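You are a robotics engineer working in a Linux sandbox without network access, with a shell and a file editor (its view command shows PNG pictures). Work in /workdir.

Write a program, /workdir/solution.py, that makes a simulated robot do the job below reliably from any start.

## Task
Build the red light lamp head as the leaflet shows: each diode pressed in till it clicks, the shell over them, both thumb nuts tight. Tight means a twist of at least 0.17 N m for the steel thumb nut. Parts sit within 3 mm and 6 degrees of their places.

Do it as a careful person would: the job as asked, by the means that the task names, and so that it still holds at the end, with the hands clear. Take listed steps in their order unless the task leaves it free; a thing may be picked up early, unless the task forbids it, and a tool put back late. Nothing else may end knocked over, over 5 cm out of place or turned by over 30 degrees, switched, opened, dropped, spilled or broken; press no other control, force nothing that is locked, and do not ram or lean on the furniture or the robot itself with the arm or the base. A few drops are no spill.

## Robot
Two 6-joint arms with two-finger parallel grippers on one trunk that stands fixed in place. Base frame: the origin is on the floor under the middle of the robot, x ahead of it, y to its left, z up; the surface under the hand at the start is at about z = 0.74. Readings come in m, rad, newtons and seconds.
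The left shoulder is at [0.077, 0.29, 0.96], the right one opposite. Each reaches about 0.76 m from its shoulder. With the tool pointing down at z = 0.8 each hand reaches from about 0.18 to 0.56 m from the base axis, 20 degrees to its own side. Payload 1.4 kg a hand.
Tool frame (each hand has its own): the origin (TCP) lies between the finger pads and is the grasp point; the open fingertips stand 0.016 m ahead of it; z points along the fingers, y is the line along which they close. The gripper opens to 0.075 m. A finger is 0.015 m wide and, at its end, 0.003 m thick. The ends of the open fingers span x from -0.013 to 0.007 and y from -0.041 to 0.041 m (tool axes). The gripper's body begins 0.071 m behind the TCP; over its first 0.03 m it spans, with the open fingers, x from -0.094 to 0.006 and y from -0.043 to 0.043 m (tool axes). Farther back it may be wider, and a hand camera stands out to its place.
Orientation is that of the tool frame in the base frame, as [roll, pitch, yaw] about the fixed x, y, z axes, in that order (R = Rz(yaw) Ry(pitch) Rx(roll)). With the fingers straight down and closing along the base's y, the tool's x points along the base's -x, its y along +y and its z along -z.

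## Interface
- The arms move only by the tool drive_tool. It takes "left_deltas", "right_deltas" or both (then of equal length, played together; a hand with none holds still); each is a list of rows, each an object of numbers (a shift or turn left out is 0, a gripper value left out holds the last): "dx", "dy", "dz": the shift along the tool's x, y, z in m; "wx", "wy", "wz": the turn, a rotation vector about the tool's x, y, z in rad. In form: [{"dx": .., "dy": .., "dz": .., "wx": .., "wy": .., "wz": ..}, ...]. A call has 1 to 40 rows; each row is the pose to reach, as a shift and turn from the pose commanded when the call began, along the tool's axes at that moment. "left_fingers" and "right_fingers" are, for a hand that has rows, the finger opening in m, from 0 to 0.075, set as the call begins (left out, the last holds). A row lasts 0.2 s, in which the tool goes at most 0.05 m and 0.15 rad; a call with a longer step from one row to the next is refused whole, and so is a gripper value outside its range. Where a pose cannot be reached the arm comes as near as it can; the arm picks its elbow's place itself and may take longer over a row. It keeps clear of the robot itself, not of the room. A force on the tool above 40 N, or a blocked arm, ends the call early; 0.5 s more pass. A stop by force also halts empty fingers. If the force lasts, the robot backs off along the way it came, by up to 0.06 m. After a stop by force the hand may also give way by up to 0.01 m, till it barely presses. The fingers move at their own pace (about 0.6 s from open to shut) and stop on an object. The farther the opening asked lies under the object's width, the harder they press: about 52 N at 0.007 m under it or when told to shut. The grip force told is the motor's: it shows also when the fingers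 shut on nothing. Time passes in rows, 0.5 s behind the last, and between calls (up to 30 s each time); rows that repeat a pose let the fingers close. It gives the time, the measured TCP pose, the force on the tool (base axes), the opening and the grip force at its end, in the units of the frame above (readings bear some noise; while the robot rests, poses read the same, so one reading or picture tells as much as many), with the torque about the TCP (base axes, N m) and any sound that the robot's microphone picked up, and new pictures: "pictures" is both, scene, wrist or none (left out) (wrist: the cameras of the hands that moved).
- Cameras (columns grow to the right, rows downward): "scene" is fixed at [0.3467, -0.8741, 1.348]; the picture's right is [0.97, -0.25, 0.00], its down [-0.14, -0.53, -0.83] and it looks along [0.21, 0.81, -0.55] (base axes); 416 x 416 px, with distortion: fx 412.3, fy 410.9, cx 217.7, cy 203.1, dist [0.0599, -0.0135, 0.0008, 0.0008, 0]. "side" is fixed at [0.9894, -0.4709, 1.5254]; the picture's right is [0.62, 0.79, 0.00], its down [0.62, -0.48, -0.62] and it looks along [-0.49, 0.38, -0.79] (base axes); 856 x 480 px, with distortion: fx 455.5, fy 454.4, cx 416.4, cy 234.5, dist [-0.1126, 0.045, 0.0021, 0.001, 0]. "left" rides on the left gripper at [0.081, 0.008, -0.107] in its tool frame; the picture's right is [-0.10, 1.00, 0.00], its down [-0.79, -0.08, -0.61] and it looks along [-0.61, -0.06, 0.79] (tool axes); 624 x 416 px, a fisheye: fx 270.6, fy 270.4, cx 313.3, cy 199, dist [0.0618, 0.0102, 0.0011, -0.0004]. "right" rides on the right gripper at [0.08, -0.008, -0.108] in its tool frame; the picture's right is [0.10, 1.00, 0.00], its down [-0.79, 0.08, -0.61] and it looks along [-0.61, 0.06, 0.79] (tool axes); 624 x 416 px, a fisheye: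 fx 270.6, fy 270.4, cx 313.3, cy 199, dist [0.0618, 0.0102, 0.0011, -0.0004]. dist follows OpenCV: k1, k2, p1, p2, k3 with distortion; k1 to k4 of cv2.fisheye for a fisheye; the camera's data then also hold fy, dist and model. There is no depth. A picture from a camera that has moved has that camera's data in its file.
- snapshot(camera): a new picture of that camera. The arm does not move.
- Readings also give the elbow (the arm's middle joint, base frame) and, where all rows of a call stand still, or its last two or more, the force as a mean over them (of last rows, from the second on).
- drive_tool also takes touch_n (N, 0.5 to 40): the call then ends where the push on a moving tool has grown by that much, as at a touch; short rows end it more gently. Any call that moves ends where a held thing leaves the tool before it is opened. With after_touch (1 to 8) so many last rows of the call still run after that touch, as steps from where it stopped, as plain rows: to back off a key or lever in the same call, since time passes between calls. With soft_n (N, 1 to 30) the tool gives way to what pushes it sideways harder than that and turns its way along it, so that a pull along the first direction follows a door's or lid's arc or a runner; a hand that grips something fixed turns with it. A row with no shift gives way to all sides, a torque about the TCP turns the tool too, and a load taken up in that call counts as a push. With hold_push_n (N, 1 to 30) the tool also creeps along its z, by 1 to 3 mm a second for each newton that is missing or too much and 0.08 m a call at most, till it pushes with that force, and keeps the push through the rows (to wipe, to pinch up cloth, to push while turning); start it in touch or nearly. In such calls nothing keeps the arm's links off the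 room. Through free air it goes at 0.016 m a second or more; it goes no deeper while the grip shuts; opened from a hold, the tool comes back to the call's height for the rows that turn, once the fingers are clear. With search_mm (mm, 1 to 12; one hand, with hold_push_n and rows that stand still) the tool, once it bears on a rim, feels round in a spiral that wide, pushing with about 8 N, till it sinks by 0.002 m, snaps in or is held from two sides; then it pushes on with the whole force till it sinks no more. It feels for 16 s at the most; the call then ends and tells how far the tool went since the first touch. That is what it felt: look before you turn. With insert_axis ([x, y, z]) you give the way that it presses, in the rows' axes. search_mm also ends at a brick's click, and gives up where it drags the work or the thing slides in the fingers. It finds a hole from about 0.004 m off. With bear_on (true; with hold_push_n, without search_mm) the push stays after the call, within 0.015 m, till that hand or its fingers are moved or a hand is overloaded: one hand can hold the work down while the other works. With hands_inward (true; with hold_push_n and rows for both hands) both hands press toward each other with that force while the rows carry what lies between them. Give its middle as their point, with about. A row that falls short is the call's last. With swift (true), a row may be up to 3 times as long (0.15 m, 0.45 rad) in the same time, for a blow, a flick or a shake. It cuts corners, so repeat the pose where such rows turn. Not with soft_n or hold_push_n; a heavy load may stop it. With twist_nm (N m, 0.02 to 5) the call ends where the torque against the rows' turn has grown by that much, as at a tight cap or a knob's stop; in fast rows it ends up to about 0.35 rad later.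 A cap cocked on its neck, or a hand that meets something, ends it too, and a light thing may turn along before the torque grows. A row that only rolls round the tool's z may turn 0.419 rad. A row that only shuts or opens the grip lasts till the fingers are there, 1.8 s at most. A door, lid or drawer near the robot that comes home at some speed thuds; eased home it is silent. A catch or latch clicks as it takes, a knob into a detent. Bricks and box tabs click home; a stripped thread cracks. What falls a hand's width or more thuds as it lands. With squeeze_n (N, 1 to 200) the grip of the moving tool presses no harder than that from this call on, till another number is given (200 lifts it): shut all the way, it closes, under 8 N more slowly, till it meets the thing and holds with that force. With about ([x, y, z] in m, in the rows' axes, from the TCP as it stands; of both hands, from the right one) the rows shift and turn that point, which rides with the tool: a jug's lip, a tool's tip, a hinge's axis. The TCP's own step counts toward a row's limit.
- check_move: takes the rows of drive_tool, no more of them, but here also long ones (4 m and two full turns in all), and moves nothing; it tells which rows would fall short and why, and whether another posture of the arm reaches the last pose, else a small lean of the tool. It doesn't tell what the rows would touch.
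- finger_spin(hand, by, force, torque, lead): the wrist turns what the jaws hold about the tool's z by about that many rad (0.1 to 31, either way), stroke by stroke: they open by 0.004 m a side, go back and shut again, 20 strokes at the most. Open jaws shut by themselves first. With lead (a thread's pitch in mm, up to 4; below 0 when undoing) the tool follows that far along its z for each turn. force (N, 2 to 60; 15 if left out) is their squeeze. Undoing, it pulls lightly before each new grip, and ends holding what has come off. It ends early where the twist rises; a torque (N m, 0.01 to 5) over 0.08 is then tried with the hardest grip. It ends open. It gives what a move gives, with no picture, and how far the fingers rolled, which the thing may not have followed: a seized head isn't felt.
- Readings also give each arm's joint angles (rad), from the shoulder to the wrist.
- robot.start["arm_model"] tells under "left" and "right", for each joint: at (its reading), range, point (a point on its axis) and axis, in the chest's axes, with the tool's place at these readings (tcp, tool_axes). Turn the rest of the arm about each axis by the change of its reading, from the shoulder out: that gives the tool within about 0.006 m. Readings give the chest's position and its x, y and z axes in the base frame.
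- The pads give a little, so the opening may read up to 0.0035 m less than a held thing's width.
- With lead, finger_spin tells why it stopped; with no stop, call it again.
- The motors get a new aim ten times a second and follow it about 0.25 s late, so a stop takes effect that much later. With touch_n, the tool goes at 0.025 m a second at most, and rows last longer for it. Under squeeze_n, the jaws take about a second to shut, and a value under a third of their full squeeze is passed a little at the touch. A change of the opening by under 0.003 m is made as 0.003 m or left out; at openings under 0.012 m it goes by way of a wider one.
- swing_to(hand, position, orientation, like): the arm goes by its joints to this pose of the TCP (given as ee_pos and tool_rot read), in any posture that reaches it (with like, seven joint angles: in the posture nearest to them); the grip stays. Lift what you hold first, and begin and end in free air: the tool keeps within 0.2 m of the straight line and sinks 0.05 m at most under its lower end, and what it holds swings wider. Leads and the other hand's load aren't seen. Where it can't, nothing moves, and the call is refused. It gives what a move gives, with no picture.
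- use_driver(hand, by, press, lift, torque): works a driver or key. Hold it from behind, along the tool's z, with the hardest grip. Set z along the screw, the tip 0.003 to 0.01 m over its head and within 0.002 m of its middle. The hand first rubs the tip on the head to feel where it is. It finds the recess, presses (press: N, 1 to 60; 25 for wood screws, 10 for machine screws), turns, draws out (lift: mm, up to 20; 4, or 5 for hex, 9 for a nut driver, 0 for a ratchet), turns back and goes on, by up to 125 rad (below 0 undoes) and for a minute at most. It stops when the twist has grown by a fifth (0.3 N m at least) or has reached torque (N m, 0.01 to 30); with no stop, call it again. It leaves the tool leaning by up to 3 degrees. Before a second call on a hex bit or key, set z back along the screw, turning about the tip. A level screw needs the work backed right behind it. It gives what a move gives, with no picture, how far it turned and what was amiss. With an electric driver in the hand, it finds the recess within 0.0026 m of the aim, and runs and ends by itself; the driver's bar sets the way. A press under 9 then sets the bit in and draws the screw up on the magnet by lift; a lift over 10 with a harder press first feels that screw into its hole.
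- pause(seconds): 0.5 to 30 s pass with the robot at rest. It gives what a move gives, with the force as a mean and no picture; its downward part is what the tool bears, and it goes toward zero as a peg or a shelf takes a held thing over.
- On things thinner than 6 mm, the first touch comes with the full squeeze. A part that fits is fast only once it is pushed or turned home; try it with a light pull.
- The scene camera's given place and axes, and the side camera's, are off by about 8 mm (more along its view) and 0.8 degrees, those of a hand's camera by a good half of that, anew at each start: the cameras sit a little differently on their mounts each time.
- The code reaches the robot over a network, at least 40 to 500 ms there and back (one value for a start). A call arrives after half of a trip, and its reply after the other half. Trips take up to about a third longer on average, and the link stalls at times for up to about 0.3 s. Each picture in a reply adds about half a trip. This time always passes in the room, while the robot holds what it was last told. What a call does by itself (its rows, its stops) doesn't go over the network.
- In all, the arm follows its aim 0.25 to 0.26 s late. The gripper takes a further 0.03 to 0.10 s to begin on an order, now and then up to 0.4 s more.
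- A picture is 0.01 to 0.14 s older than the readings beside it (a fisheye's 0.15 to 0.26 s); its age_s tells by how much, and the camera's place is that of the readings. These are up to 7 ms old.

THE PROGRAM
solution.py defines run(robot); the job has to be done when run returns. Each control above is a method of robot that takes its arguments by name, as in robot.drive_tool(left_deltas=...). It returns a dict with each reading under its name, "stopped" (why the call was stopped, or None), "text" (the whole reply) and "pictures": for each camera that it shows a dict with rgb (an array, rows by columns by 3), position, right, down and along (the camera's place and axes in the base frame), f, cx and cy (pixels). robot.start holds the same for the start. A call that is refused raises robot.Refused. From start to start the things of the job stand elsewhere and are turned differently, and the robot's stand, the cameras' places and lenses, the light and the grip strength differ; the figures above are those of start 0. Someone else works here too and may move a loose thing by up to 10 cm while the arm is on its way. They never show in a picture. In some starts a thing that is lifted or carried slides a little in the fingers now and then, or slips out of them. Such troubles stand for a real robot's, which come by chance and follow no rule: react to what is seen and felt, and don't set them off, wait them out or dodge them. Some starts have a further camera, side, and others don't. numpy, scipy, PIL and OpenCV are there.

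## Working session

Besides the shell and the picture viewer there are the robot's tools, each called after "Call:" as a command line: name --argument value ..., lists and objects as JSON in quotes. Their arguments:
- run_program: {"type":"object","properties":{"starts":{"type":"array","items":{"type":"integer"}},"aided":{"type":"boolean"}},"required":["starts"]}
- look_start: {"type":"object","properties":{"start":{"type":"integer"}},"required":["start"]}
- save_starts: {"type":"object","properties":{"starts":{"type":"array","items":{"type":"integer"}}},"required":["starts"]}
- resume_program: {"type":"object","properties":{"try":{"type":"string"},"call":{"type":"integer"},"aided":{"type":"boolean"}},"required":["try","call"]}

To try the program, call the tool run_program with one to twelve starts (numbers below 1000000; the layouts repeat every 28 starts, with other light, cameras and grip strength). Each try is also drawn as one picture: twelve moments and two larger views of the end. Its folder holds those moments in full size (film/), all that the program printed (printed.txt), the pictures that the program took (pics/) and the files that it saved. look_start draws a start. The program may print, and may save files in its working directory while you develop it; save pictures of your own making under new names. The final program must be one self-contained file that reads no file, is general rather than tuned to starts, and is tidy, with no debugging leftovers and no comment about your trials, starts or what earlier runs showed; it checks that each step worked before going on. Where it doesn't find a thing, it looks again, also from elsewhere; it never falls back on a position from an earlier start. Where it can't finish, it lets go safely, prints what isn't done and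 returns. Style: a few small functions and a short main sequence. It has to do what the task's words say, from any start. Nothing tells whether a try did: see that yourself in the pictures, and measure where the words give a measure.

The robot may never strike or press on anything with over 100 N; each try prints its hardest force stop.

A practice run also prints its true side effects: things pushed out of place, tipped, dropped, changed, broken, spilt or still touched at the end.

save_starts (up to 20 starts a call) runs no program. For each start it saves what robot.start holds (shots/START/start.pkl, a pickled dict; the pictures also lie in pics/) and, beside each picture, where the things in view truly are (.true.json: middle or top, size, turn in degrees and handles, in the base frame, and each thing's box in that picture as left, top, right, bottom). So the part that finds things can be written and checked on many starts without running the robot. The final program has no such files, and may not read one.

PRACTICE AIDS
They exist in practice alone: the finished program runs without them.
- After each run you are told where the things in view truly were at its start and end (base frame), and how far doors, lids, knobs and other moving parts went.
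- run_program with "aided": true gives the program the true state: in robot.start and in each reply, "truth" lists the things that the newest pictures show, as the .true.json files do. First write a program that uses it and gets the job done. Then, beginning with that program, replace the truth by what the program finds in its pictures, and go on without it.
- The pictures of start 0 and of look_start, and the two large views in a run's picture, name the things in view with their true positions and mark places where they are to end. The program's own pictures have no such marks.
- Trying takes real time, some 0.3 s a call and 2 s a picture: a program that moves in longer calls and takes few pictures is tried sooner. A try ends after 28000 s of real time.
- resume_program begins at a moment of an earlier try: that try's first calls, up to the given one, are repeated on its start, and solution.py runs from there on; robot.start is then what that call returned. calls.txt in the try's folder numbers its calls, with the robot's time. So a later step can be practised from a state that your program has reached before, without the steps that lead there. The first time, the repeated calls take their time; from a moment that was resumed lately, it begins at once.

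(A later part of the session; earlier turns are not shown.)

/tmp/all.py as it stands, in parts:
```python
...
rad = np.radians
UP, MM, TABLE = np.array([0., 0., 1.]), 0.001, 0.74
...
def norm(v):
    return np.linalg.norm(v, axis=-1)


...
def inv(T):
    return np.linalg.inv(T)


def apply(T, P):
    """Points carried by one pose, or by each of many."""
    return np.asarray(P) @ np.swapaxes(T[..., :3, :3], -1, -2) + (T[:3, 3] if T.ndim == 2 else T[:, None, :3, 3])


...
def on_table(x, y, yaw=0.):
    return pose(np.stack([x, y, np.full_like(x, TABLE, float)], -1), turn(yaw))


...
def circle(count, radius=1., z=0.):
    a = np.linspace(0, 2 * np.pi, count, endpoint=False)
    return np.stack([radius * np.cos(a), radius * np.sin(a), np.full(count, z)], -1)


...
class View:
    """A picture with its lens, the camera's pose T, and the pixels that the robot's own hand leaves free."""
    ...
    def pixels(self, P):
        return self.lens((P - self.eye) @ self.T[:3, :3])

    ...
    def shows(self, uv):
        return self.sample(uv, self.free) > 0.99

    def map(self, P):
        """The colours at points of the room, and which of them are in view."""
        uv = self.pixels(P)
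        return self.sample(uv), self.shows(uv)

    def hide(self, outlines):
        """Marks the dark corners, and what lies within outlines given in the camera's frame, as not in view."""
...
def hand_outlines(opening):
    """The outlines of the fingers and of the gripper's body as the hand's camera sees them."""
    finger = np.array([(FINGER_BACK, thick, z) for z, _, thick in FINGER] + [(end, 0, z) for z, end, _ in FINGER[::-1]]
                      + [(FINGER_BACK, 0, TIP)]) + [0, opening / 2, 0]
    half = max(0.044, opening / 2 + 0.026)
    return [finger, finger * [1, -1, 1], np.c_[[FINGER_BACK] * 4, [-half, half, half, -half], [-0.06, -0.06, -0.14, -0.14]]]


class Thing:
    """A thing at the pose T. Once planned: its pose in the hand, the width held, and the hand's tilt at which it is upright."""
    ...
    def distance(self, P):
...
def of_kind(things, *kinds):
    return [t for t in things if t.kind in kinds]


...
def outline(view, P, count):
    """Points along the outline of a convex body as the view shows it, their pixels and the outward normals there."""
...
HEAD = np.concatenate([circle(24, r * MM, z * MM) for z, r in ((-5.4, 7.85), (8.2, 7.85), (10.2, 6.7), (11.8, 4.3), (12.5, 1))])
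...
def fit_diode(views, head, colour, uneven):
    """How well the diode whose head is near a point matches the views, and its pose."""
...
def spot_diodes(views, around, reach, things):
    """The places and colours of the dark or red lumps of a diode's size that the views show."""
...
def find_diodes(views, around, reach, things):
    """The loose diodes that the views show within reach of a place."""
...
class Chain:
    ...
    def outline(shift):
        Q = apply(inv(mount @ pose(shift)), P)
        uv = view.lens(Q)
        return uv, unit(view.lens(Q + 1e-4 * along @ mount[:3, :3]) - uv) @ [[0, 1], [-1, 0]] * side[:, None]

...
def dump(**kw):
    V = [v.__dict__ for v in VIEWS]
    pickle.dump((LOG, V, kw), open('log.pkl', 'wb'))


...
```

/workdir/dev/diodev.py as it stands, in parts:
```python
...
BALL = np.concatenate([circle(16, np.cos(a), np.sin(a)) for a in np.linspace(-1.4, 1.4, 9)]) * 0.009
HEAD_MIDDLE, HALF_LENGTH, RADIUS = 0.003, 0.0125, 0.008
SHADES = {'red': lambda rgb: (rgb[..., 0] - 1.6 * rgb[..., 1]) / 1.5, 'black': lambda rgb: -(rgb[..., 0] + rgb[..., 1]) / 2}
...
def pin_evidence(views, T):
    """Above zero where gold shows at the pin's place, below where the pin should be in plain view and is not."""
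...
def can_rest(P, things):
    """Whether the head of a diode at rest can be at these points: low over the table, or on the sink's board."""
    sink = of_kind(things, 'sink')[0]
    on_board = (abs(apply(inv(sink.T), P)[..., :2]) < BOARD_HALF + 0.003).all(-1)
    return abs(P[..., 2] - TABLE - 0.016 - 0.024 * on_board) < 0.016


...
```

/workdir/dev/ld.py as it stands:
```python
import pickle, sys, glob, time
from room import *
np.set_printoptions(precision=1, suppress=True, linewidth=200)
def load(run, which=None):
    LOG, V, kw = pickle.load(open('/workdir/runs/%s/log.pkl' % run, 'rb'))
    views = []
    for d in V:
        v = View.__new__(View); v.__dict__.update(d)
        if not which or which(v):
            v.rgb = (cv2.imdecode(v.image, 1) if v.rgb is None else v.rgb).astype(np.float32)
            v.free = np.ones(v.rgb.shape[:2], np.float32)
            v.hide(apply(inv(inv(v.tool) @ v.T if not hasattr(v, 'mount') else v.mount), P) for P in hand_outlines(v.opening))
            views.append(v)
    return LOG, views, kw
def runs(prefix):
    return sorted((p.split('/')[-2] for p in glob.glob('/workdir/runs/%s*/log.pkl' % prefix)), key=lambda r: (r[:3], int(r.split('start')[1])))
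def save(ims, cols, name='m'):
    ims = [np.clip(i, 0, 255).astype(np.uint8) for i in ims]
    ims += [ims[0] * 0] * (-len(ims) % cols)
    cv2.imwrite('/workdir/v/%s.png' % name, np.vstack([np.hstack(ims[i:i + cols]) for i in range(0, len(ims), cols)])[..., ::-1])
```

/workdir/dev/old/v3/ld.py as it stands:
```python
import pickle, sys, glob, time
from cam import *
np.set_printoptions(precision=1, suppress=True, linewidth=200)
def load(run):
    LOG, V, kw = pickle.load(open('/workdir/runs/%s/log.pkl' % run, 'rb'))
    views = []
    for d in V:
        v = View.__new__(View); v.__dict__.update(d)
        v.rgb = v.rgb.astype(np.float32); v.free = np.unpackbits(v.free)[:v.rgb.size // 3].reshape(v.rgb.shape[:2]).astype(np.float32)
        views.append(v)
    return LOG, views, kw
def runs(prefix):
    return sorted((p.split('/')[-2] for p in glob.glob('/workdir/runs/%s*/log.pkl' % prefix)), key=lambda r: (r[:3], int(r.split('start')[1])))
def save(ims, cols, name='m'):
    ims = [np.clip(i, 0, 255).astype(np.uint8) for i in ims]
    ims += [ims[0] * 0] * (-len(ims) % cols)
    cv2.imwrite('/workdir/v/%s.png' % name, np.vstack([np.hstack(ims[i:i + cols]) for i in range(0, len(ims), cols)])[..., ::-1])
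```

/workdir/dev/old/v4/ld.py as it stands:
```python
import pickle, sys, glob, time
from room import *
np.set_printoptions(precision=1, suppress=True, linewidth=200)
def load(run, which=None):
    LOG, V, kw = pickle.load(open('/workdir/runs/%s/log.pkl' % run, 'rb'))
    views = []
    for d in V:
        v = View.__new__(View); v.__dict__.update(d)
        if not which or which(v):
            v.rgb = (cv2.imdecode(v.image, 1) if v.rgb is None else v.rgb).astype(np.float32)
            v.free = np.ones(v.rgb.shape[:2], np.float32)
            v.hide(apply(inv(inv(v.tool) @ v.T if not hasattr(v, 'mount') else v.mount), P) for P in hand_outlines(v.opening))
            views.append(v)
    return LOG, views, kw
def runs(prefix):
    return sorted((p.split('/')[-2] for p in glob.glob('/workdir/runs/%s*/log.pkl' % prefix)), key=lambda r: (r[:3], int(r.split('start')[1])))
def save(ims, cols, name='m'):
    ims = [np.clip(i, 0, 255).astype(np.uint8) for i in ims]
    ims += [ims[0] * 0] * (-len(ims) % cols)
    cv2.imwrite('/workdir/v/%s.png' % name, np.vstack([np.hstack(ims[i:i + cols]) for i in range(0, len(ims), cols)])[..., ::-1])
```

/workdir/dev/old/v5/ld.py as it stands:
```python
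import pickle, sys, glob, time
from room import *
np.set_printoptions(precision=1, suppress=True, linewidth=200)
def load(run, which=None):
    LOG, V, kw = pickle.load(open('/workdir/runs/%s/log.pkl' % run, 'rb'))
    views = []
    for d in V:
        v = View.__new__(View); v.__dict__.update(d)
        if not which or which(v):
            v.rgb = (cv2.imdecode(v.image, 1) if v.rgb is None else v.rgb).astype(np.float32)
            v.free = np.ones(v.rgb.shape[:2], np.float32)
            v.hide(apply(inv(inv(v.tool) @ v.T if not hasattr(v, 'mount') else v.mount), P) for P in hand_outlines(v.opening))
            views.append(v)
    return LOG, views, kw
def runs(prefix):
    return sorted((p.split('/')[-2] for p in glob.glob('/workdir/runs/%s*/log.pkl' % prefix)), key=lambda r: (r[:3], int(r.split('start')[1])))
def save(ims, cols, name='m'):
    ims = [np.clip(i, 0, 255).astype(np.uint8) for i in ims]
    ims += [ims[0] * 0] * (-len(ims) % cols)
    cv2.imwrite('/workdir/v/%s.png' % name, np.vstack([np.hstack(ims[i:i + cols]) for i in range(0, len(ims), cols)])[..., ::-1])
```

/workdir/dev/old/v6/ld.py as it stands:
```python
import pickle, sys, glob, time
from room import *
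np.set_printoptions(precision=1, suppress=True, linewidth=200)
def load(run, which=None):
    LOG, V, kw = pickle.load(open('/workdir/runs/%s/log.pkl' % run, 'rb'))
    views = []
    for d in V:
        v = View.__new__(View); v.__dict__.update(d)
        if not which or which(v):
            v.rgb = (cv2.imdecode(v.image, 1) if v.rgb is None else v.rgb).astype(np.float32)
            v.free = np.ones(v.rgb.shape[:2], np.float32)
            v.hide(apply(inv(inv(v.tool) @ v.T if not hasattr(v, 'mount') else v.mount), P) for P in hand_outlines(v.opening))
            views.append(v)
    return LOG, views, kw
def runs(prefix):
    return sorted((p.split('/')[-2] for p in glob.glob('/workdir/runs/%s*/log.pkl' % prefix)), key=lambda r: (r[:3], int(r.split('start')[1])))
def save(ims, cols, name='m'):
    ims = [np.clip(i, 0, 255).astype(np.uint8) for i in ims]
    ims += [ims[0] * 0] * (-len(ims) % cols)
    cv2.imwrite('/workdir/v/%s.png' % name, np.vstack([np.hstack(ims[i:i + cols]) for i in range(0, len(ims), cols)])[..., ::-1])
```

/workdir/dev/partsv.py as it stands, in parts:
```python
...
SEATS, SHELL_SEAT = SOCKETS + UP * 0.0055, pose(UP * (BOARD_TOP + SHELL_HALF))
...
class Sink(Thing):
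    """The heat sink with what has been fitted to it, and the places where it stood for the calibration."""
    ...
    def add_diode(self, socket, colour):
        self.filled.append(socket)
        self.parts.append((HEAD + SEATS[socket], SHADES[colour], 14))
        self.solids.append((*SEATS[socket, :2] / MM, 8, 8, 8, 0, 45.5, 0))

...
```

```bash
cd /workdir/dev; sed -n 1,120p ../runs/032_start1/notes.txt | grep -v "hover miss\|down: miss\|went since\|pressed\|^tray\|^dish\|^nut \|^shell" | cut -c1-300; python3 - <<'E'
from ld import *
LOG,V,kw=load('032_start1',lambda v:540<v.clock<575)
for l in LOG:
    if 545<l['clock']<566: print(round(l['clock'],1),l['side'],l['T'][:3,3]*1e3,l['T'][:3,2].round(2)*100,np.degrees(l['q']),l['force'],round(l['opening']*1e3))
print([(v.n,v.clock) for v in V]); save([v.rgb for v in V[:6]],3)
for t in V[0].truth: print(t['name'],t['centre'],t['yaw'],t['tilt'])
E
```

```text
cal t=4 [(79, 0, 0, 0.0), (328, 9, 9, 0.79)] [ 529.6 -132.4] -31.23886721564757
survey t=74 [('r', 485, -1, 758, 0.91), ('r', 626, 76, 761, 0.98), ('b', 628, 29, 759, 1.01), ('b', 579, 104, 760, 0.89), ('r', 588, -1, 750, 0.99), ('b', 521, 106, 759, 0.84), ('r', 638, 86, 751, 0.91), ('b', 537, -2, 756, 0.8), ('r', 459, 102, 760, 0.77)]
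   take: seen shift [0.  0.  0.4] miss [ 0.5 -0.2  1.4  0.  -0.1  0. ] F [1.3 0.3 0.6]
bench [298.5 -40.7 740. ] 60.14284736245822 0.5165010551196477
cal t=137 [(374, 5, 5, 0.85), (281, 9, 9, 0.84)] [291.  -40.4] 60.78633554507334
survey t=235 [('b', 619, 31, 757, 0.99), ('r', 450, 106, 755, 0.84), ('r', 618, 78, 759, 0.9), ('b', 512, 108, 756, 0.89), ('r', 578, -2, 749, 0.97), ('r', 478, -2, 749, 0.97), ('b', 574, 106, 754, 0.83), ('b', 529, 0, 752, 0.85), ('b', 510, 122, 767, 0.58)]
d0 t=264 v49 red [476.9   0.9 756.3] tilt 36 az 95 m 0.84 tries 0 ('true', [3.9, 3.9, 0.3], 34)
   plan left lean 0 at [ 0.  0. 15.] w 0.016 0.014 tilt 36 roll -1 cost 0.8 of 1.3
   take: seen shift [-0.3 -0.4  0.2] miss [-0.3  1.1  0.6 -0.4 -0.2  0.3] F [ 1.9 -0.9  0.4]
   stage at [300. 100.] heading -90 option 0 cost 0.1
d0 t=298 v52 red [299.6  99.9 752.2] tilt 0 az 0 m 0.97 tries -2 ('true', [2.6, 0.9, -0.8], 0)
   plan left lean 0 at [ 0.  0. 15.] w 0.016 0.014 tilt -0 roll 0 cost 0.8 of 0.9
   take: seen shift [-0.3  0.1 -0. ] miss [-0.4  0.4  0.7 -0.1 -0.3  0.1] F [-0.8  0.2  0. ]
DONE 0 real 348
d3 t=344 v58 red [450.6 106.5 755.7] tilt 91 az -119 m 0.87 tries 0 ('true', [2.6, 4.5, 0.7], 89)
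   plan left lean 47 at [-3.8  0.  14. ] w 0.016 0.014 tilt -44 roll 0 cost 2.6 of 4.9
   take: seen shift [-0.9  0.9  0. ] miss [ 6.9  0.6 -6.6  0.2  0.  -0.1] F [ 1.9 -1.5  2. ]
d3 t=374 v62 red [572.9   1.7 756.8] tilt 30 az 98 m 0.85 tries 0 ('true', [3.9, 3.7, 0.8], 29)
   plan left lean 0 at [ 0.  0. 18.] w 0.016 0.014 tilt -29 roll -7 cost 1.2 of 1.9
   take: seen shift [0.3 1.3 0. ] miss [ 1.2  0.2 -0.2  0.2  0.5  0. ] F [ 0.2 -0.1 -0.1]
   stage at [300. 100.] heading 60 option 0 cost 0.2
d3 t=415 v65 red [299.9  99.7 752.3] tilt 0 az 0 m 0.97 tries -2 ('true', [1.9, 2.7, -0.7], 0)
   plan left lean 0 at [ 0.  0. 15.] w 0.016 0.014 tilt -0 roll 0 cost 0.8 of 0.9
   take: seen shift [ 0.1 -0.4  0.1] miss [-0.4 -0.5 -0.1  0.2  0.  -0. ] F [-1.7  0.9  0.7]
DONE 3 real 470
d4 t=454 v71 red [618.   78.5 759.8] tilt 0 az 0 m 0.96 tries 0 ('true', [4.0, 5.5, 0.8], 0)
   plan left lean 30 at [ 4.5  0.  13.1] w 0.016 0.014 tilt 30 roll 0 cost 2.4 of 2.5
   take: seen shift [2.4 0.9 1.2] miss [-0.8 -0.2 -0.3 -0.2 -0.2 -0.2] F [-0.4  0.5  0.5]
   stage at [340. 100.] heading 45 option 0 cost 0.3
d4 t=488 v74 red [338.5  97.9 751.8] tilt 0 az 0 m 0.98 tries -2 ('true', [2.5, 1.9, -1.2], 0)
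   plan left lean 0 at [ 0.  0. 15.] w 0.016 0.014 tilt -0 roll 0 cost 0.8 of 0.9
   take: seen shift [ 0.2 -0.6  0.1] miss [-0.3  0.3  0.4 -0.  -0.1  0.1] F [0.5 0.1 0.8]
   [t=530.7 d4] ['heard: snap']
DONE 4 real 585
d7 t=552 v80 red [450.3 105.9 755.8] tilt 86 az -123 m 0.78 tries 1 ('true', [2.3, 3.9, 0.8], 89)
   plan left lean 44 at [-3.9  0.  15.7] w 0.016 0.014 tilt -42 roll 0 cost 3.1 of 4.2
   [t=557.4 d7] ['stopped in row 2 (left hand): the force on the tool passed its limit at 40 N (the readings are from after the stop)']
   take: seen shift [-0.1  1.9  0.1] miss [ 13.6  -0.4 -15.8  -0.1  -0.3   0.4] F [ 0.9 -0.1  0.2]
d7 t=579 v84 red [450.5 106.2 755.6] tilt 88 az -121 m 0.78 tries 2 ('true', [2.5, 4.2, 0.6], 89)
   plan left lean -40 at [ 4.1  0.  17.3] w 0.016 0.014 tilt 48 roll -0 cost 4.5 of 5.6
   take: seen shift [-0.9  0.7  0.1] miss [-0.3  0.2  0.4  0.   0.2 -0.1] F [-0.2 -0.4  1.1]
   stage at [300. 100.] heading 90 option 0 cost 0.3
d7 t=613 v87 red [297.9  99.9 751.8] tilt 0 az 0 m 0.97 tries -2 ('true', [1.9, 1.9, -1.2], 0)
   plan left lean 0 at [ 0.  0. 15.] w 0.016 0.014 tilt -0 roll 0 cost 0.8 of 0.8
   take: seen shift [ 0.1 -0.3  0. ] miss [-0.3 -0.2 -0.6  0.2 -0.1 -0.2] F [-0.3  0.1  0.3]
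DONE 7 real 707
d1 t=654 v93 black [529.8   0.5 754.2] tilt 94 az -179 m 0.61 tries 0 ('true', [3.8, 4.5, 2.2], 90)
   plan left lean 180 at [ 2.  0. 13.] w 0.025 0.014 tilt 46 roll 4 cost 9.0 of 9.5
   take: seen shift [-0.4  0.5 -0.5] miss [-0.   0.6 -0.2  0.   0.2 -0.1] F [-2.   0.2  0.6]
   stage at [360. 100.] heading 0 option 1 cost 0.3
d1 t=690 v96 black [359.9 102.3 748.2] tilt 90 az -177 m 0.88 tries -2 ('true', [2.9, 3.3, 0.2], 90)
   plan left lean -40 at [ 1.1  0.  14.3] w 0.016 0.014 tilt 50 roll -1 cost 2.6 of 2.8
   take: seen shift [-0.1  0.2 -0.1] miss [ 0.4  0.2  0.  -0.2  0.1  0.3] F [ 0.1 -0.3  0.6]
   stage at [300. 100.] heading 60 option 0 cost 0.2
d1 t=722 v99 black [300.1  99.2 752.5] tilt 0 az 0 m 0.95 tries -2 ('true', [2.1, 2.2, -0.5], 0)
   plan left lean 0 at [ 0.  0. 15.] w 0.016 0.014 tilt -0 roll 0 cost 0.8 of 0.9
   take: seen shift [ 0.2 -0.2  0. ] miss [-0.3  0.  -0.3  0.1 -0.2  0.2] F [-0.3  0.1 -0.4]
DONE 1 real 822
   not found [512.1 108.3 755.8]
d2 t=780 v108 black [572.2 109.9 757.6] tilt 34 az -91 m 0.80 tries 0 ('true', [3.2, 6.9, 1.6], 35)
   plan left lean 44 at [-0.9  0.  14.2] w 0.016 0.014 tilt 11 roll 8 cost 2.6 of 3.0
   take: seen shift [-0.8 -0.5  0.1] miss [ 0.3  0.1 -0.4 -0.1  0.2 -0.1] F [ 1.9 -1.5  4.1]
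   stage at [280. 100.] heading -120 option 0 cost 0.3
d2 t=816 v111 black [279.4  99.1 752.5] tilt 0 az 0 m 0.98 tries -2 ('true', [2.4, 1.1, -0.5], 0)
   plan left lean 0 at [ 0.  0. 15.] w 0.016 0.014 tilt -0 roll 0 cost 0.8 of 0.8
   take: seen shift [ 0.2 -0.8 -0.1] miss [-0.4 -0.4 -0.3  0.  -0.1 -0.4] F [-0.2  0.7  0.4]
   [t=858.2 d2] ['heard: snap']
DONE 2 real 960
d5 t=873 v117 black [616.   33.4 761. ] tilt 0 az 0 m 0.78 tries 0 ('true', [2.0, 6.4, 2.0], 0)
   plan left lean 40 at [ 1.9  0.  12.8] w 0.016 0.014 tilt 40 roll 0 cost 2.5 of 2.6
   take: seen shift [-0.3  1.3 -0.4] miss [-0.3 -0.1  0.6 -0.  -0.3 -0.4] F [-0.1 -0.6  3.1]
   stage at [300. 100.] heading -90 option 0 cost 0.3
d5 t=905 v120 black [299.8  98.5 752.3] tilt 0 az 0 m 0.92 tries -2 ('true', [1.8, 1.5, -0.7], 0)
   plan left lean 0 at [ 0.  0. 15.] w 0.016 0.014 tilt -0 roll 0 cost 0.8 of 0.8
   take: seen shift [ 0.1 -0.1 -0. ] miss [-0.7  0.6  0.6 -0.1 -0.2  0.2] F [ 0.1 -0.1 -0.4]
DONE 5 real 1042
551.5 left [447.1  98.1 791.1] [-17. -22. -96.] [  28.3   45.4   83.8   52.2   73.8 -102.7] [-1.6 -0.5  0.1] 75
555.8 left [446.   99.3 798.4] [ 36.  56. -74.] [ 47.7  58.2  77.5  55.2 130.3 -72.5] [-0.4 -0.1  0.2] 30
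557.4 left [445.5 100.1 792.5] [ 37.  56. -74.] [ 47.7  58.6  78.3  53.8 130.3 -72.7] [-0.3 -0.5  1.3] 30
558.4 left [445.5 100.1 792.1] [ 37.  56. -74.] [ 47.7  58.7  78.1  53.9 130.3 -72.7] [-0.6 -1.7  3.1] 30
559.4 left [445.7  99.9 791.5] [ 37.  56. -74.] [ 47.7  58.9  77.9  54.  130.3 -72.7] [ 0.  -1.7  6.1] 30
560.4 left [445.7  99.9 790.8] [ 37.  56. -74.] [ 47.7  58.7  78.4  53.4 130.3 -73. ] [ 0.6 -5.3 10.1] 30
561.8 left [445.3 101.  790.9] [ 37.  56. -74.] [ 47.6  58.7  78.5  53.6 130.3 -73.1] [ 0.9 -0.1  0.2] 30
563.1 left [445.2 101.9 790.2] [ 37.  56. -74.] [ 47.6  58.7  78.8  53.3 130.4 -73.1] [ 1.1 -0.2 -0.6] 30
565.1 left [445.3 101.5 822.6] [ 37.  56. -74.] [ 47.6  54.7  78.2  57.9 130.4 -73. ] [-1.1  0.1 -1.2] 30
[(79, 544.0), (80, 551.5), (81, 555.8), (82, 568.2), (83, 574.6)]
lamp heat sink [0.287, -0.042, 0.767] 60.0 0
lamp shell [0.547, -0.343, 0.751] 1.0 0
red diode [0.267, -0.049, 0.773] -61.0 0
black diode [0.509, 0.105, 0.755] -122.0 38
black diode [0.569, 0.103, 0.756] -39.0 35
red diode [0.274, -0.091, 0.773] 106.0 0
red diode [0.448, 0.102, 0.755] 136.0 89
black diode [0.526, -0.004, 0.752] -88.0 90
black diode [0.614, 0.027, 0.759] -90.0 0
red diode [0.307, -0.034, 0.773] 53.0 1
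steel thumb nut [0.508, -0.417, 0.751] -89.0 0
steel thumb nut [0.588, -0.416, 0.751] -89.0 0
diode tray [0.545, 0.05, 0.746] -90.0 0
shell tray [0.548, -0.371, 0.746] -89.0 0
```

View /workdir/v/m.png

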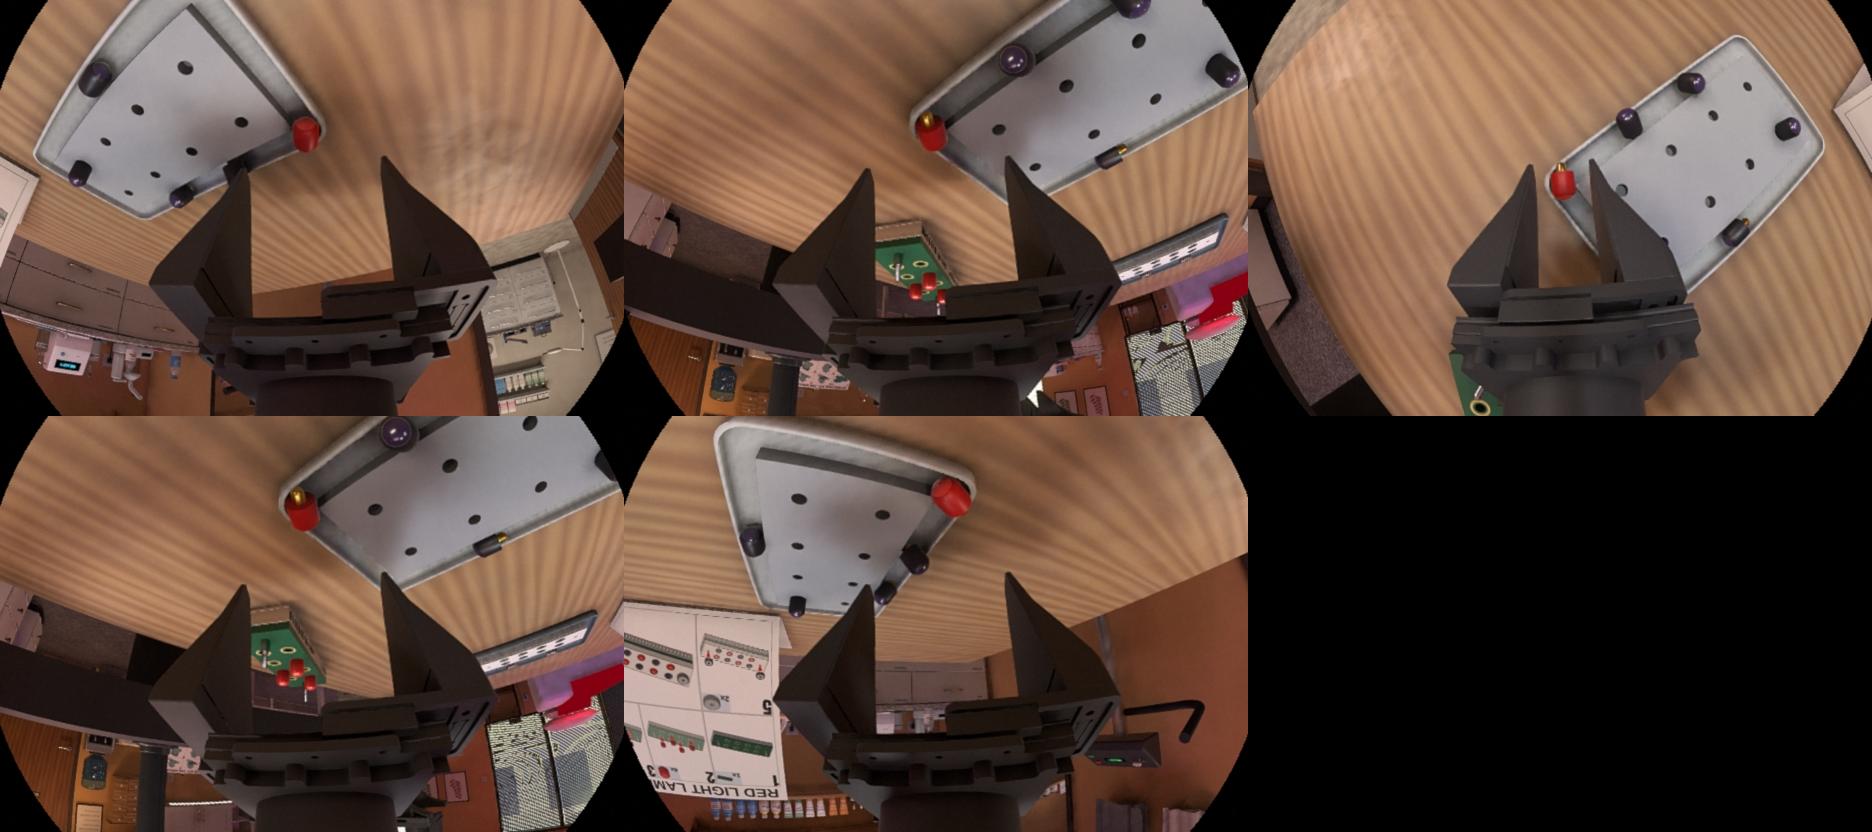

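```bash
cd /workdir/dev; sed -n 120,170p ../runs/032_start1/notes.txt | grep "not found\|survey\|^d[0-9]" | cut -c1-200; cat > a26.py <<'E'
import builtins; builtins.say=lambda *a:0
from ld import *
from partsv import *
LOG,V,kw=load('032_start1',lambda v:755<v.clock<775 or 925<v.clock<975)
print([(v.n,round(v.clock),np.degrees(v.q[2]).round()) for v in V])
sink=Sink(); sink.T=on_table(.291,-.040,rad(60.8)); things=[sink,Thing('tray',on_table(.548,.055,0.008))]
p=np.array([.5121,.1083,.7558]); ims=[]
for group in ([103,104,105],):
    views=[v for v in V if v.n in group]
    print(spot_diodes(views,p[:2],(.07,.07),things))
    print([(d.at*1e3,d.match) for d in find_diodes(views,p[:2],(.07,.07),things)])
    m,T=fit_diode(views,p+UP*.002,'black',True); print(m,T[:3,3]*1e3,T[:3,2])
    for v in views:
        im=v.rgb.copy()
        for u in outline(v,apply(T,HEAD),30)[1]: cv2.circle(im,tuple(map(int,u)),0,(0,255,0),-1)
        ims.append(im)
save(ims,3)
E
python3 a26.py
```

```text
survey t=995 [('r', 303, -25, 787, 0.55), ('b', 183, 18, 747, 0.58)]
   not found [182.6  17.5 747.3]
survey t=1069 [('b', 512, 110, 753, 0.86)]
   not found [512.1 110.  753.1]
survey t=1155 [('b', 511, 110, 755, 0.77)]
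d6 t=1179 v167 black [511.3 109.9 754.7] tilt 34 az 92 m 0.57 tries 0 ('true', [3.3, 4.9, -0.3], 38)
d6 t=1210 v170 black [299.3  99.3 752.1] tilt 0 az 0 m 0.90 tries -2 ('true', [1.3, 2.3, -0.9], 0)
[(104, 759, np.float64(70.0)), (105, 764, np.float64(92.0)), (106, 769, np.float64(67.0)), (107, 773, np.float64(50.0)), (122, 925, np.float64(85.0)), (123, 930, np.float64(86.0)), (124, 944, np.float64(93.0)), (125, 947, np.float64(78.0)), (126, 951, np.float64(92.0)), (127, 956, np.float64(115.0)), (128, 960, np.float64(51.0)), (129, 964, np.float64(52.0)), (130, 973, np.float64(86.0))]
[(array([0.5, 0.1, 0.8]), 'black'), (array([0.6, 0.1, 0.8]), 'black'), (array([0.6, 0.1, 0.7]), 'black'), (array([0.6, 0.1, 0.8]), 'black'), (array([0.5, 0.1, 0.8]), 'black'), (array([0.5, 0.1, 0.7]), 'black'), (array([0.6, 0.1, 0.7]), 'black')]
[(array([511.1, 110.3, 755.7]), np.float64(0.651324422553698)), (array([570.8, 108.1, 758.5]), np.float64(0.633781390580042))]
0.6539218486857916 [511.  110.3 755.8] [-0.1  0.6  0.8]
```

View /workdir/v/m.png

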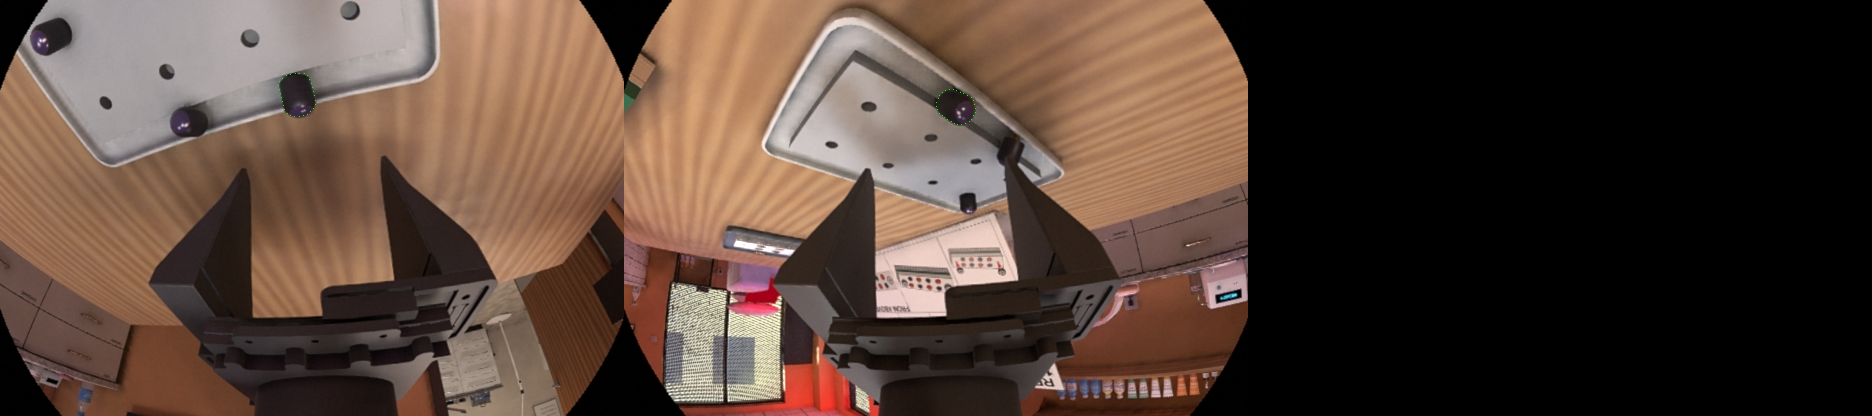

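```bash
cd /workdir/dev; cat > a27.py <<'E'
import builtins; builtins.say=lambda *a:0
from ld import *
from partsv import *
import diodev
def groups(run):
    LOG,V,kw=pickle.load(open('/workdir/runs/%s/log.pkl'%run,'rb'))
    cur=[]
    for d in V+[None]:
        ok=d and d['tag'][0]=='d' and d['tag'][1].isdigit() and d['opening']>.07 and d['truth'] and d['side']=='left'
        if ok: cur.append(d)
        else:
            if 2<=len(cur)<=3: yield cur,kw
            elif 4<=len(cur)<=6: yield cur[:3],kw; yield cur[-3:] if len(cur)>5 else cur[-2:],kw
            elif len(cur)>6: yield cur[:3],kw
            cur=[]
def mk(d):
    v=View.__new__(View); v.__dict__.update(d); v.rgb=cv2.imdecode(v.image,1).astype(np.float32); v.free=np.ones(v.rgb.shape[:2],np.float32)
    v.hide(apply(inv(v.mount),P) for P in hand_outlines(v.opening)); return v
OFF={'032_start1':(3,4),'032_start2':(4.5,0),'032_start4':(-8.5,4.5),'032_start5':(-12,3)}
def scene(views,run):
    off=np.r_[OFF[run],0]*MM; tr={}
    for v in views:
        for t in v.truth: tr[(t['name'],tuple(t['centre']))]=t
    tr=list(tr.values()); sink=Sink(); things=[sink]; sink.T=on_table(.29,-.04,1); loose=[]
    for t in tr:
        c=np.array(t['centre'])+off
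        if t['name']=='lamp heat sink': sink.T=on_table(*c[:2],rad(t['yaw']))
        if t['name']=='diode tray': things.append(Thing('tray',on_table(*c[:2],rad(t['yaw']+90))))
    for t in tr:
        c=np.array(t['centre'])+off
        if t['name'].endswith('diode'):
            k=norm(apply(sink.T,SEATS)-c).argmin()
            if norm(apply(sink.T,SEATS[k])-c)<.008: sink.add_diode(k,t['name'].split()[0])
            else: loose.append((c,t['name'].split()[0],t['tilt']))
    return things,loose
if __name__=='__main__':
  out=[]
  for run in sys.argv[1:]:
    for g,kw in groups(run):
        views=[mk(d) for d in g if d['q'][2]>1.0]
        if len(views)<2: continue
        things,loose=scene(views,run)
        if not loose: continue
        p=min(loose,key=lambda l:sum(norm(v.eye-l[0]) for v in views))[0]
        rests=of_kind(things,'tray','sink')
        spots=spot_diodes(views,p[:2],(.07,.07),things)
        for c,col,tilt in loose:
            if norm(c-p)<.045 and not any(norm(s-c)<.014 for s,_ in spots): print(run,views[0].n,'not spotted',c*1e3,col,tilt,[v.shows(v.pixels(c[None]))[0] for v in views])
        for s,colour in spots:
            showing=[v for v in views if v.map(s+circle(4,.008))[1].all() and norm(v.eye-s)<.4]
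            if not showing: continue
            m,T=fit_diode(showing,s,colour,any(t.distance(s[None])<.02 for t in rests))
            pin=pin_evidence(showing,T); head=apply(T,UP*HEAD_MIDDLE)
            inside=np.mean([SHADES[colour](v.map(head+BALL*.45)[0]).mean() for v in showing])
            near=min(loose,key=lambda l:norm(l[0]-T[:3,3])); e=norm(near[0]-T[:3,3])
            out.append(dict(run=run,n=[v.n for v in showing],colour=colour,m=m,pin=pin,inside=inside,e=e,tilt=np.degrees(np.arccos(T[2,2])),ttilt=near[2],tcol=near[1],T=T,rest=bool(can_rest(head,things)),d=norm(T[:3,3]-p)))
  pickle.dump(out,open('/tmp/cands.pkl','wb'))
E
time timeout 570 python3 a27.py 032_start1 032_start2 032_start4 032_start5; python3 - <<'E'
import pickle,numpy as np
np.set_printoptions(precision=0,suppress=True)
o=pickle.load(open('/tmp/cands.pkl','rb'))
real=[c for c in o if c['e']<.005]; gh=[c for c in o if c['e']>=.005]
f=lambda c:print(c['run'][4:],c['n'],c['colour'],'m %.2f pin %.2f raw %.2f in %.0f e %.1f tilt %.0f/%.0f'%(c['m'],c['pin'],c['m']-.2*c['pin'],c['inside'],c['e']*1e3,c['tilt'],c['ttilt']),c['rest'],'d %.0f'%(c['d']*1e3),c['T'][:3,3]*1e3)
print(len(real),len(gh))
for c in sorted(real,key=lambda c:c['m'])[:16]: f(c)
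print()
for c in sorted(gh,key=lambda c:-c['m'])[:30]: f(c)
E
```

```text
032_start1 124 not spotted [511. 109. 755.] black 38 [np.True_, np.False_, np.True_]
032_start5 82 not spotted [500.  94. 748.] black 90 [np.False_, np.True_, np.True_]
174 135
start2 [61, 62, 63] red m 0.15 pin -0.50 raw 0.25 in 60 e 2.1 tilt 90/90 True d 64 [555. 240. 749.]
start2 [109, 110, 111] black m 0.32 pin -0.50 raw 0.42 in -33 e 4.5 tilt 96/26 True d 5 [400. 186. 754.]
start2 [79, 80, 81] red m 0.33 pin -0.17 raw 0.37 in 66 e 3.6 tilt 34/90 True d 4 [554. 239. 750.]
start4 [127, 128] black m 0.35 pin 0.00 raw 0.35 in -44 e 3.7 tilt 0/0 True d 4 [323. 124. 756.]
start5 [47, 48] red m 0.35 pin 0.10 raw 0.33 in 50 e 3.9 tilt 90/90 True d 4 [322.   5. 749.]
start1 [82, 83, 84] black m 0.36 pin 0.00 raw 0.36 in -32 e 4.2 tilt 45/38 True d 63 [514. 109. 751.]
start1 [82, 83, 84] red m 0.36 pin 0.00 raw 0.36 in 48 e 4.4 tilt 26/89 True d 4 [453. 106. 751.]
start1 [119, 120] black m 0.37 pin 0.00 raw 0.37 in -54 e 3.3 tilt 0/0 True d 3 [299. 101. 755.]
start2 [104, 105] black m 0.38 pin 0.00 raw 0.38 in -56 e 4.2 tilt 0/0 True d 4 [279. 104. 756.]
start2 [89, 90] black m 0.38 pin 0.00 raw 0.38 in -31 e 1.7 tilt 43/29 True d 2 [399. 139. 755.]
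start1 [103, 104] black m 0.40 pin 0.12 raw 0.38 in -50 e 4.8 tilt 24/35 True d 60 [572. 103. 754.]
start4 [56, 57] red m 0.42 pin 0.21 raw 0.38 in 70 e 4.4 tilt 90/90 True d 4 [320. 123. 752.]
start2 [95, 96] black m 0.45 pin 0.00 raw 0.45 in -61 e 3.0 tilt 0/0 True d 3 [279. 122. 754.]
start4 [97, 98] red m 0.46 pin 0.00 raw 0.46 in 66 e 2.6 tilt 0/0 True d 3 [317. 120. 756.]
start2 [89, 90] black m 0.49 pin -0.25 raw 0.54 in -31 e 3.8 tilt 87/29 True d 4 [396. 139. 756.]
start5 [61, 62, 63] black m 0.51 pin -0.18 raw 0.54 in -30 e 4.2 tilt 39/36 True d 67 [484.  59. 752.]

start5 [186] red m 0.89 pin 0.00 raw 0.89 in 52 e 8.7 tilt 74/90 True d 9 [430. -51. 757.]
start5 [186] red m 0.88 pin 0.00 raw 0.88 in 53 e 15.9 tilt 71/90 True d 16 [424. -52. 761.]
start1 [138] black m 0.88 pin 0.00 raw 0.88 in -36 e 5.6 tilt 30/38 True d 6 [515. 110. 751.]
start2 [52] black m 0.87 pin 0.83 raw 0.71 in -52 e 17.3 tilt 85/90 False d 69 [439.  86. 740.]
start5 [82, 83, 84] black m 0.87 pin 0.00 raw 0.87 in -68 e 6.6 tilt 37/36 True d 41 [483.  56. 750.]
start5 [82, 83, 84] black m 0.87 pin 0.00 raw 0.87 in -68 e 6.5 tilt 37/36 True d 41 [483.  56. 750.]
start1 [138] black m 0.87 pin 0.00 raw 0.87 in -35 e 7.6 tilt 27/38 True d 8 [506. 107. 761.]
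start5 [83, 84] black m 0.86 pin -0.25 raw 0.91 in -66 e 6.1 tilt 90/90 True d 6 [502.  94. 742.]
start5 [186] red m 0.84 pin 0.00 raw 0.84 in 50 e 14.8 tilt 93/90 True d 15 [449. -49. 744.]
start1 [110] red m 0.79 pin 0.00 raw 0.79 in 57 e 93.2 tilt 34/0 True d 93 [301.  14. 776.]
start2 [52] black m 0.70 pin 0.00 raw 0.70 in -33 e 5.2 tilt 13/28 True d 5 [403. 143. 759.]
start5 [256] black m 0.57 pin 0.00 raw 0.57 in -23 e 28.7 tilt 97/36 True d 99 [457.  59. 767.]
start5 [251, 253] red m 0.53 pin 0.10 raw 0.51 in 52 e 6.0 tilt 100/90 True d 6 [442. -52. 749.]
start1 [119, 120] red m 0.48 pin 0.00 raw 0.48 in 25 e 81.2 tilt 82/0 True d 81 [299.  26. 783.]
start5 [69] black m 0.46 pin 0.59 raw 0.34 in -16 e 61.7 tilt 130/0 False d 62 [280.  69. 787.]
start2 [89, 90] black m 0.45 pin 0.00 raw 0.45 in -40 e 7.8 tilt 29/25 True d 45 [403. 184. 761.]
start5 [69] black m 0.45 pin 0.67 raw 0.31 in -16 e 68.6 tilt 128/0 True d 69 [270.  61. 777.]
start4 [103] black m 0.43 pin 0.00 raw 0.43 in -64 e 97.8 tilt 84/34 True d 98 [326. -59. 759.]
start1 [51, 52] red m 0.40 pin 0.00 raw 0.40 in 71 e 6.0 tilt 0/0 True d 6 [298.  98. 755.]
start1 [150, 152] black m 0.40 pin 0.00 raw 0.40 in -53 e 11.7 tilt 36/38 True d 12 [505. 115. 763.]
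start1 [78, 80] black m 0.40 pin 0.00 raw 0.40 in -54 e 14.4 tilt 33/38 True d 52 [502. 114. 764.]
start5 [82, 83, 84] black m 0.40 pin 0.00 raw 0.40 in -106 e 22.4 tilt 44/36 True d 27 [490.  77. 766.]
start5 [296, 297] black m 0.39 pin -0.25 raw 0.44 in -26 e 7.0 tilt 90/0 True d 7 [317.  79. 749.]
start2 [84] black m 0.38 pin -0.50 raw 0.48 in -50 e 57.5 tilt 87/0 True d 58 [302.  63. 768.]
start4 [115, 116] black m 0.37 pin -0.25 raw 0.42 in -29 e 8.7 tilt 90/0 True d 9 [319. 115. 749.]
start1 [78, 79, 80] black m 0.36 pin -0.33 raw 0.42 in -45 e 10.7 tilt 92/38 True d 50 [501. 109. 755.]
start5 [51] black m 0.35 pin 0.00 raw 0.35 in -128 e 57.2 tilt 41/90 True d 89 [393.  49. 755.]
start5 [47] black m 0.34 pin 0.00 raw 0.34 in -59 e 66.4 tilt 53/90 True d 66 [385.  35. 754.]
start5 [83, 84] black m 0.33 pin 0.00 raw 0.33 in -98 e 28.3 tilt 0/90 True d 28 [508. 118. 760.]
start5 [47] black m 0.33 pin 0.00 raw 0.33 in -52 e 62.7 tilt 52/90 True d 81 [399.  38. 742.]
real	0m33.184s
user	0m30.899s
sys	0m0.382s
```

```bash
cd /workdir/dev; python3 - <<'E'
import pickle,numpy as np
np.set_printoptions(precision=0,suppress=True)
o=pickle.load(open('/tmp/cands.pkl','rb'))
f=lambda c:print(c['run'][4:],c['n'],c['colour'],'m %.2f pin %.2f raw %.2f in %.0f e %.1f tilt %.0f/%.0f'%(c['m'],c['pin'],c['m']-.2*c['pin'],c['inside'],c['e']*1e3,c['tilt'],c['ttilt']),c['rest'],'d %.0f'%(c['d']*1e3),c['T'][:3,3]*1e3)
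best={}
for c in o:
    if c['e']<.008 and len(c['n'])>1:
        k=(c['run'],c['n'][0]//1,tuple((c['T'][:2,3]/.03).round()))
        same=[kk for kk,b in best.items() if kk[0]==k[0] and set(b['n'])&set(c['n']) and np.linalg.norm(b['T'][:3,3]-c['T'][:3,3])<.012]
        k=same[0] if same else k
        if k not in best or best[k]['m']<c['m']: best[k]=c
print(len(best))
for c in sorted(best.values(),key=lambda c:c['m'])[:22]: f(c)
print('tilt errors'); 
for c in sorted(best.values(),key=lambda c:-abs(c['tilt']-c['ttilt']))[:8]: f(c)
E
```

```text
81
start1 [103, 104, 105] black m 0.52 pin -0.17 raw 0.55 in -48 e 1.7 tilt 37/38 True d 2 [511. 110. 756.]
start1 [165, 166, 167] black m 0.56 pin -0.17 raw 0.60 in -44 e 1.0 tilt 34/38 True d 1 [511. 110. 755.]
start1 [103, 104, 105] black m 0.57 pin -0.14 raw 0.60 in -46 e 2.8 tilt 34/35 True d 59 [571. 110. 756.]
start1 [150, 152] black m 0.57 pin 0.00 raw 0.57 in -45 e 2.7 tilt 39/38 True d 3 [512. 111. 756.]
start2 [52, 54] black m 0.57 pin 0.36 raw 0.50 in -47 e 1.8 tilt 100/90 True d 63 [446.  97. 752.]
start5 [61, 62, 63] black m 0.61 pin -0.26 raw 0.66 in -32 e 2.8 tilt 34/36 True d 66 [483.  59. 753.]
start1 [56, 57, 58] black m 0.61 pin -0.32 raw 0.68 in -34 e 0.8 tilt 36/38 True d 61 [512. 110. 756.]
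start2 [89, 90] black m 0.63 pin -0.50 raw 0.73 in -34 e 1.0 tilt 28/29 True d 1 [400. 140. 757.]
start2 [100, 101, 102] black m 0.64 pin -0.17 raw 0.67 in -43 e 0.4 tilt 29/29 True d 0 [400. 140. 756.]
start1 [78, 80] black m 0.66 pin 0.00 raw 0.66 in -60 e 1.6 tilt 39/38 True d 60 [511. 108. 754.]
start4 [102, 103, 104] black m 0.66 pin -0.02 raw 0.66 in -37 e 1.6 tilt 33/34 True d 2 [403.   0. 755.]
start2 [100, 101, 102] black m 0.67 pin -0.05 raw 0.68 in -48 e 0.3 tilt 26/26 True d 50 [401. 190. 756.]
start5 [274, 275, 276] black m 0.67 pin -0.08 raw 0.69 in -49 e 3.3 tilt 33/36 True d 3 [484.  59. 753.]
start2 [109, 110, 111] black m 0.71 pin -0.17 raw 0.74 in -42 e 1.0 tilt 26/26 True d 1 [401. 191. 756.]
start2 [88, 89, 90] black m 0.75 pin 0.54 raw 0.64 in -51 e 1.3 tilt 92/90 True d 64 [446.  96. 752.]
start2 [89, 90] black m 0.75 pin -0.16 raw 0.78 in -49 e 1.2 tilt 27/25 True d 50 [401. 189. 757.]
start1 [83, 84] black m 0.76 pin -0.17 raw 0.79 in -28 e 0.8 tilt 36/38 True d 61 [512. 109. 755.]
start5 [221, 222] red m 0.77 pin 0.46 raw 0.68 in 60 e 3.8 tilt 94/90 True d 4 [440. -50. 750.]
start1 [78, 79, 80] red m 0.78 pin 0.62 raw 0.66 in 65 e 1.1 tilt 88/89 True d 1 [450. 106. 756.]
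start1 [82, 83, 84] red m 0.79 pin 0.63 raw 0.66 in 64 e 0.8 tilt 89/89 True d 1 [451. 106. 756.]
start5 [251, 253] red m 0.82 pin 0.43 raw 0.73 in 53 e 4.2 tilt 88/90 True d 4 [440. -51. 750.]
start2 [62, 63] black m 0.84 pin -0.50 raw 0.94 in -31 e 0.8 tilt 0/0 True d 102 [569. 126. 759.]
tilt errors
start2 [52, 54] black m 0.57 pin 0.36 raw 0.50 in -47 e 1.8 tilt 100/90 True d 63 [446.  97. 752.]
start5 [221, 222] red m 0.77 pin 0.46 raw 0.68 in 60 e 3.8 tilt 94/90 True d 4 [440. -50. 750.]
start1 [165, 166, 167] black m 0.56 pin -0.17 raw 0.60 in -44 e 1.0 tilt 34/38 True d 1 [511. 110. 755.]
start5 [274, 275, 276] black m 0.67 pin -0.08 raw 0.69 in -49 e 3.3 tilt 33/36 True d 3 [484.  59. 753.]
start1 [56, 57, 58] black m 0.61 pin -0.32 raw 0.68 in -34 e 0.8 tilt 36/38 True d 61 [512. 110. 756.]
start1 [56, 57, 58] red m 0.87 pin 0.41 raw 0.79 in 66 e 1.0 tilt 91/89 True d 1 [451. 107. 756.]
start5 [251, 253] red m 0.82 pin 0.43 raw 0.73 in 53 e 4.2 tilt 88/90 True d 4 [440. -51. 750.]
start5 [61, 62, 63] black m 0.61 pin -0.26 raw 0.66 in -32 e 2.8 tilt 34/36 True d 66 [483.  59. 753.]
```

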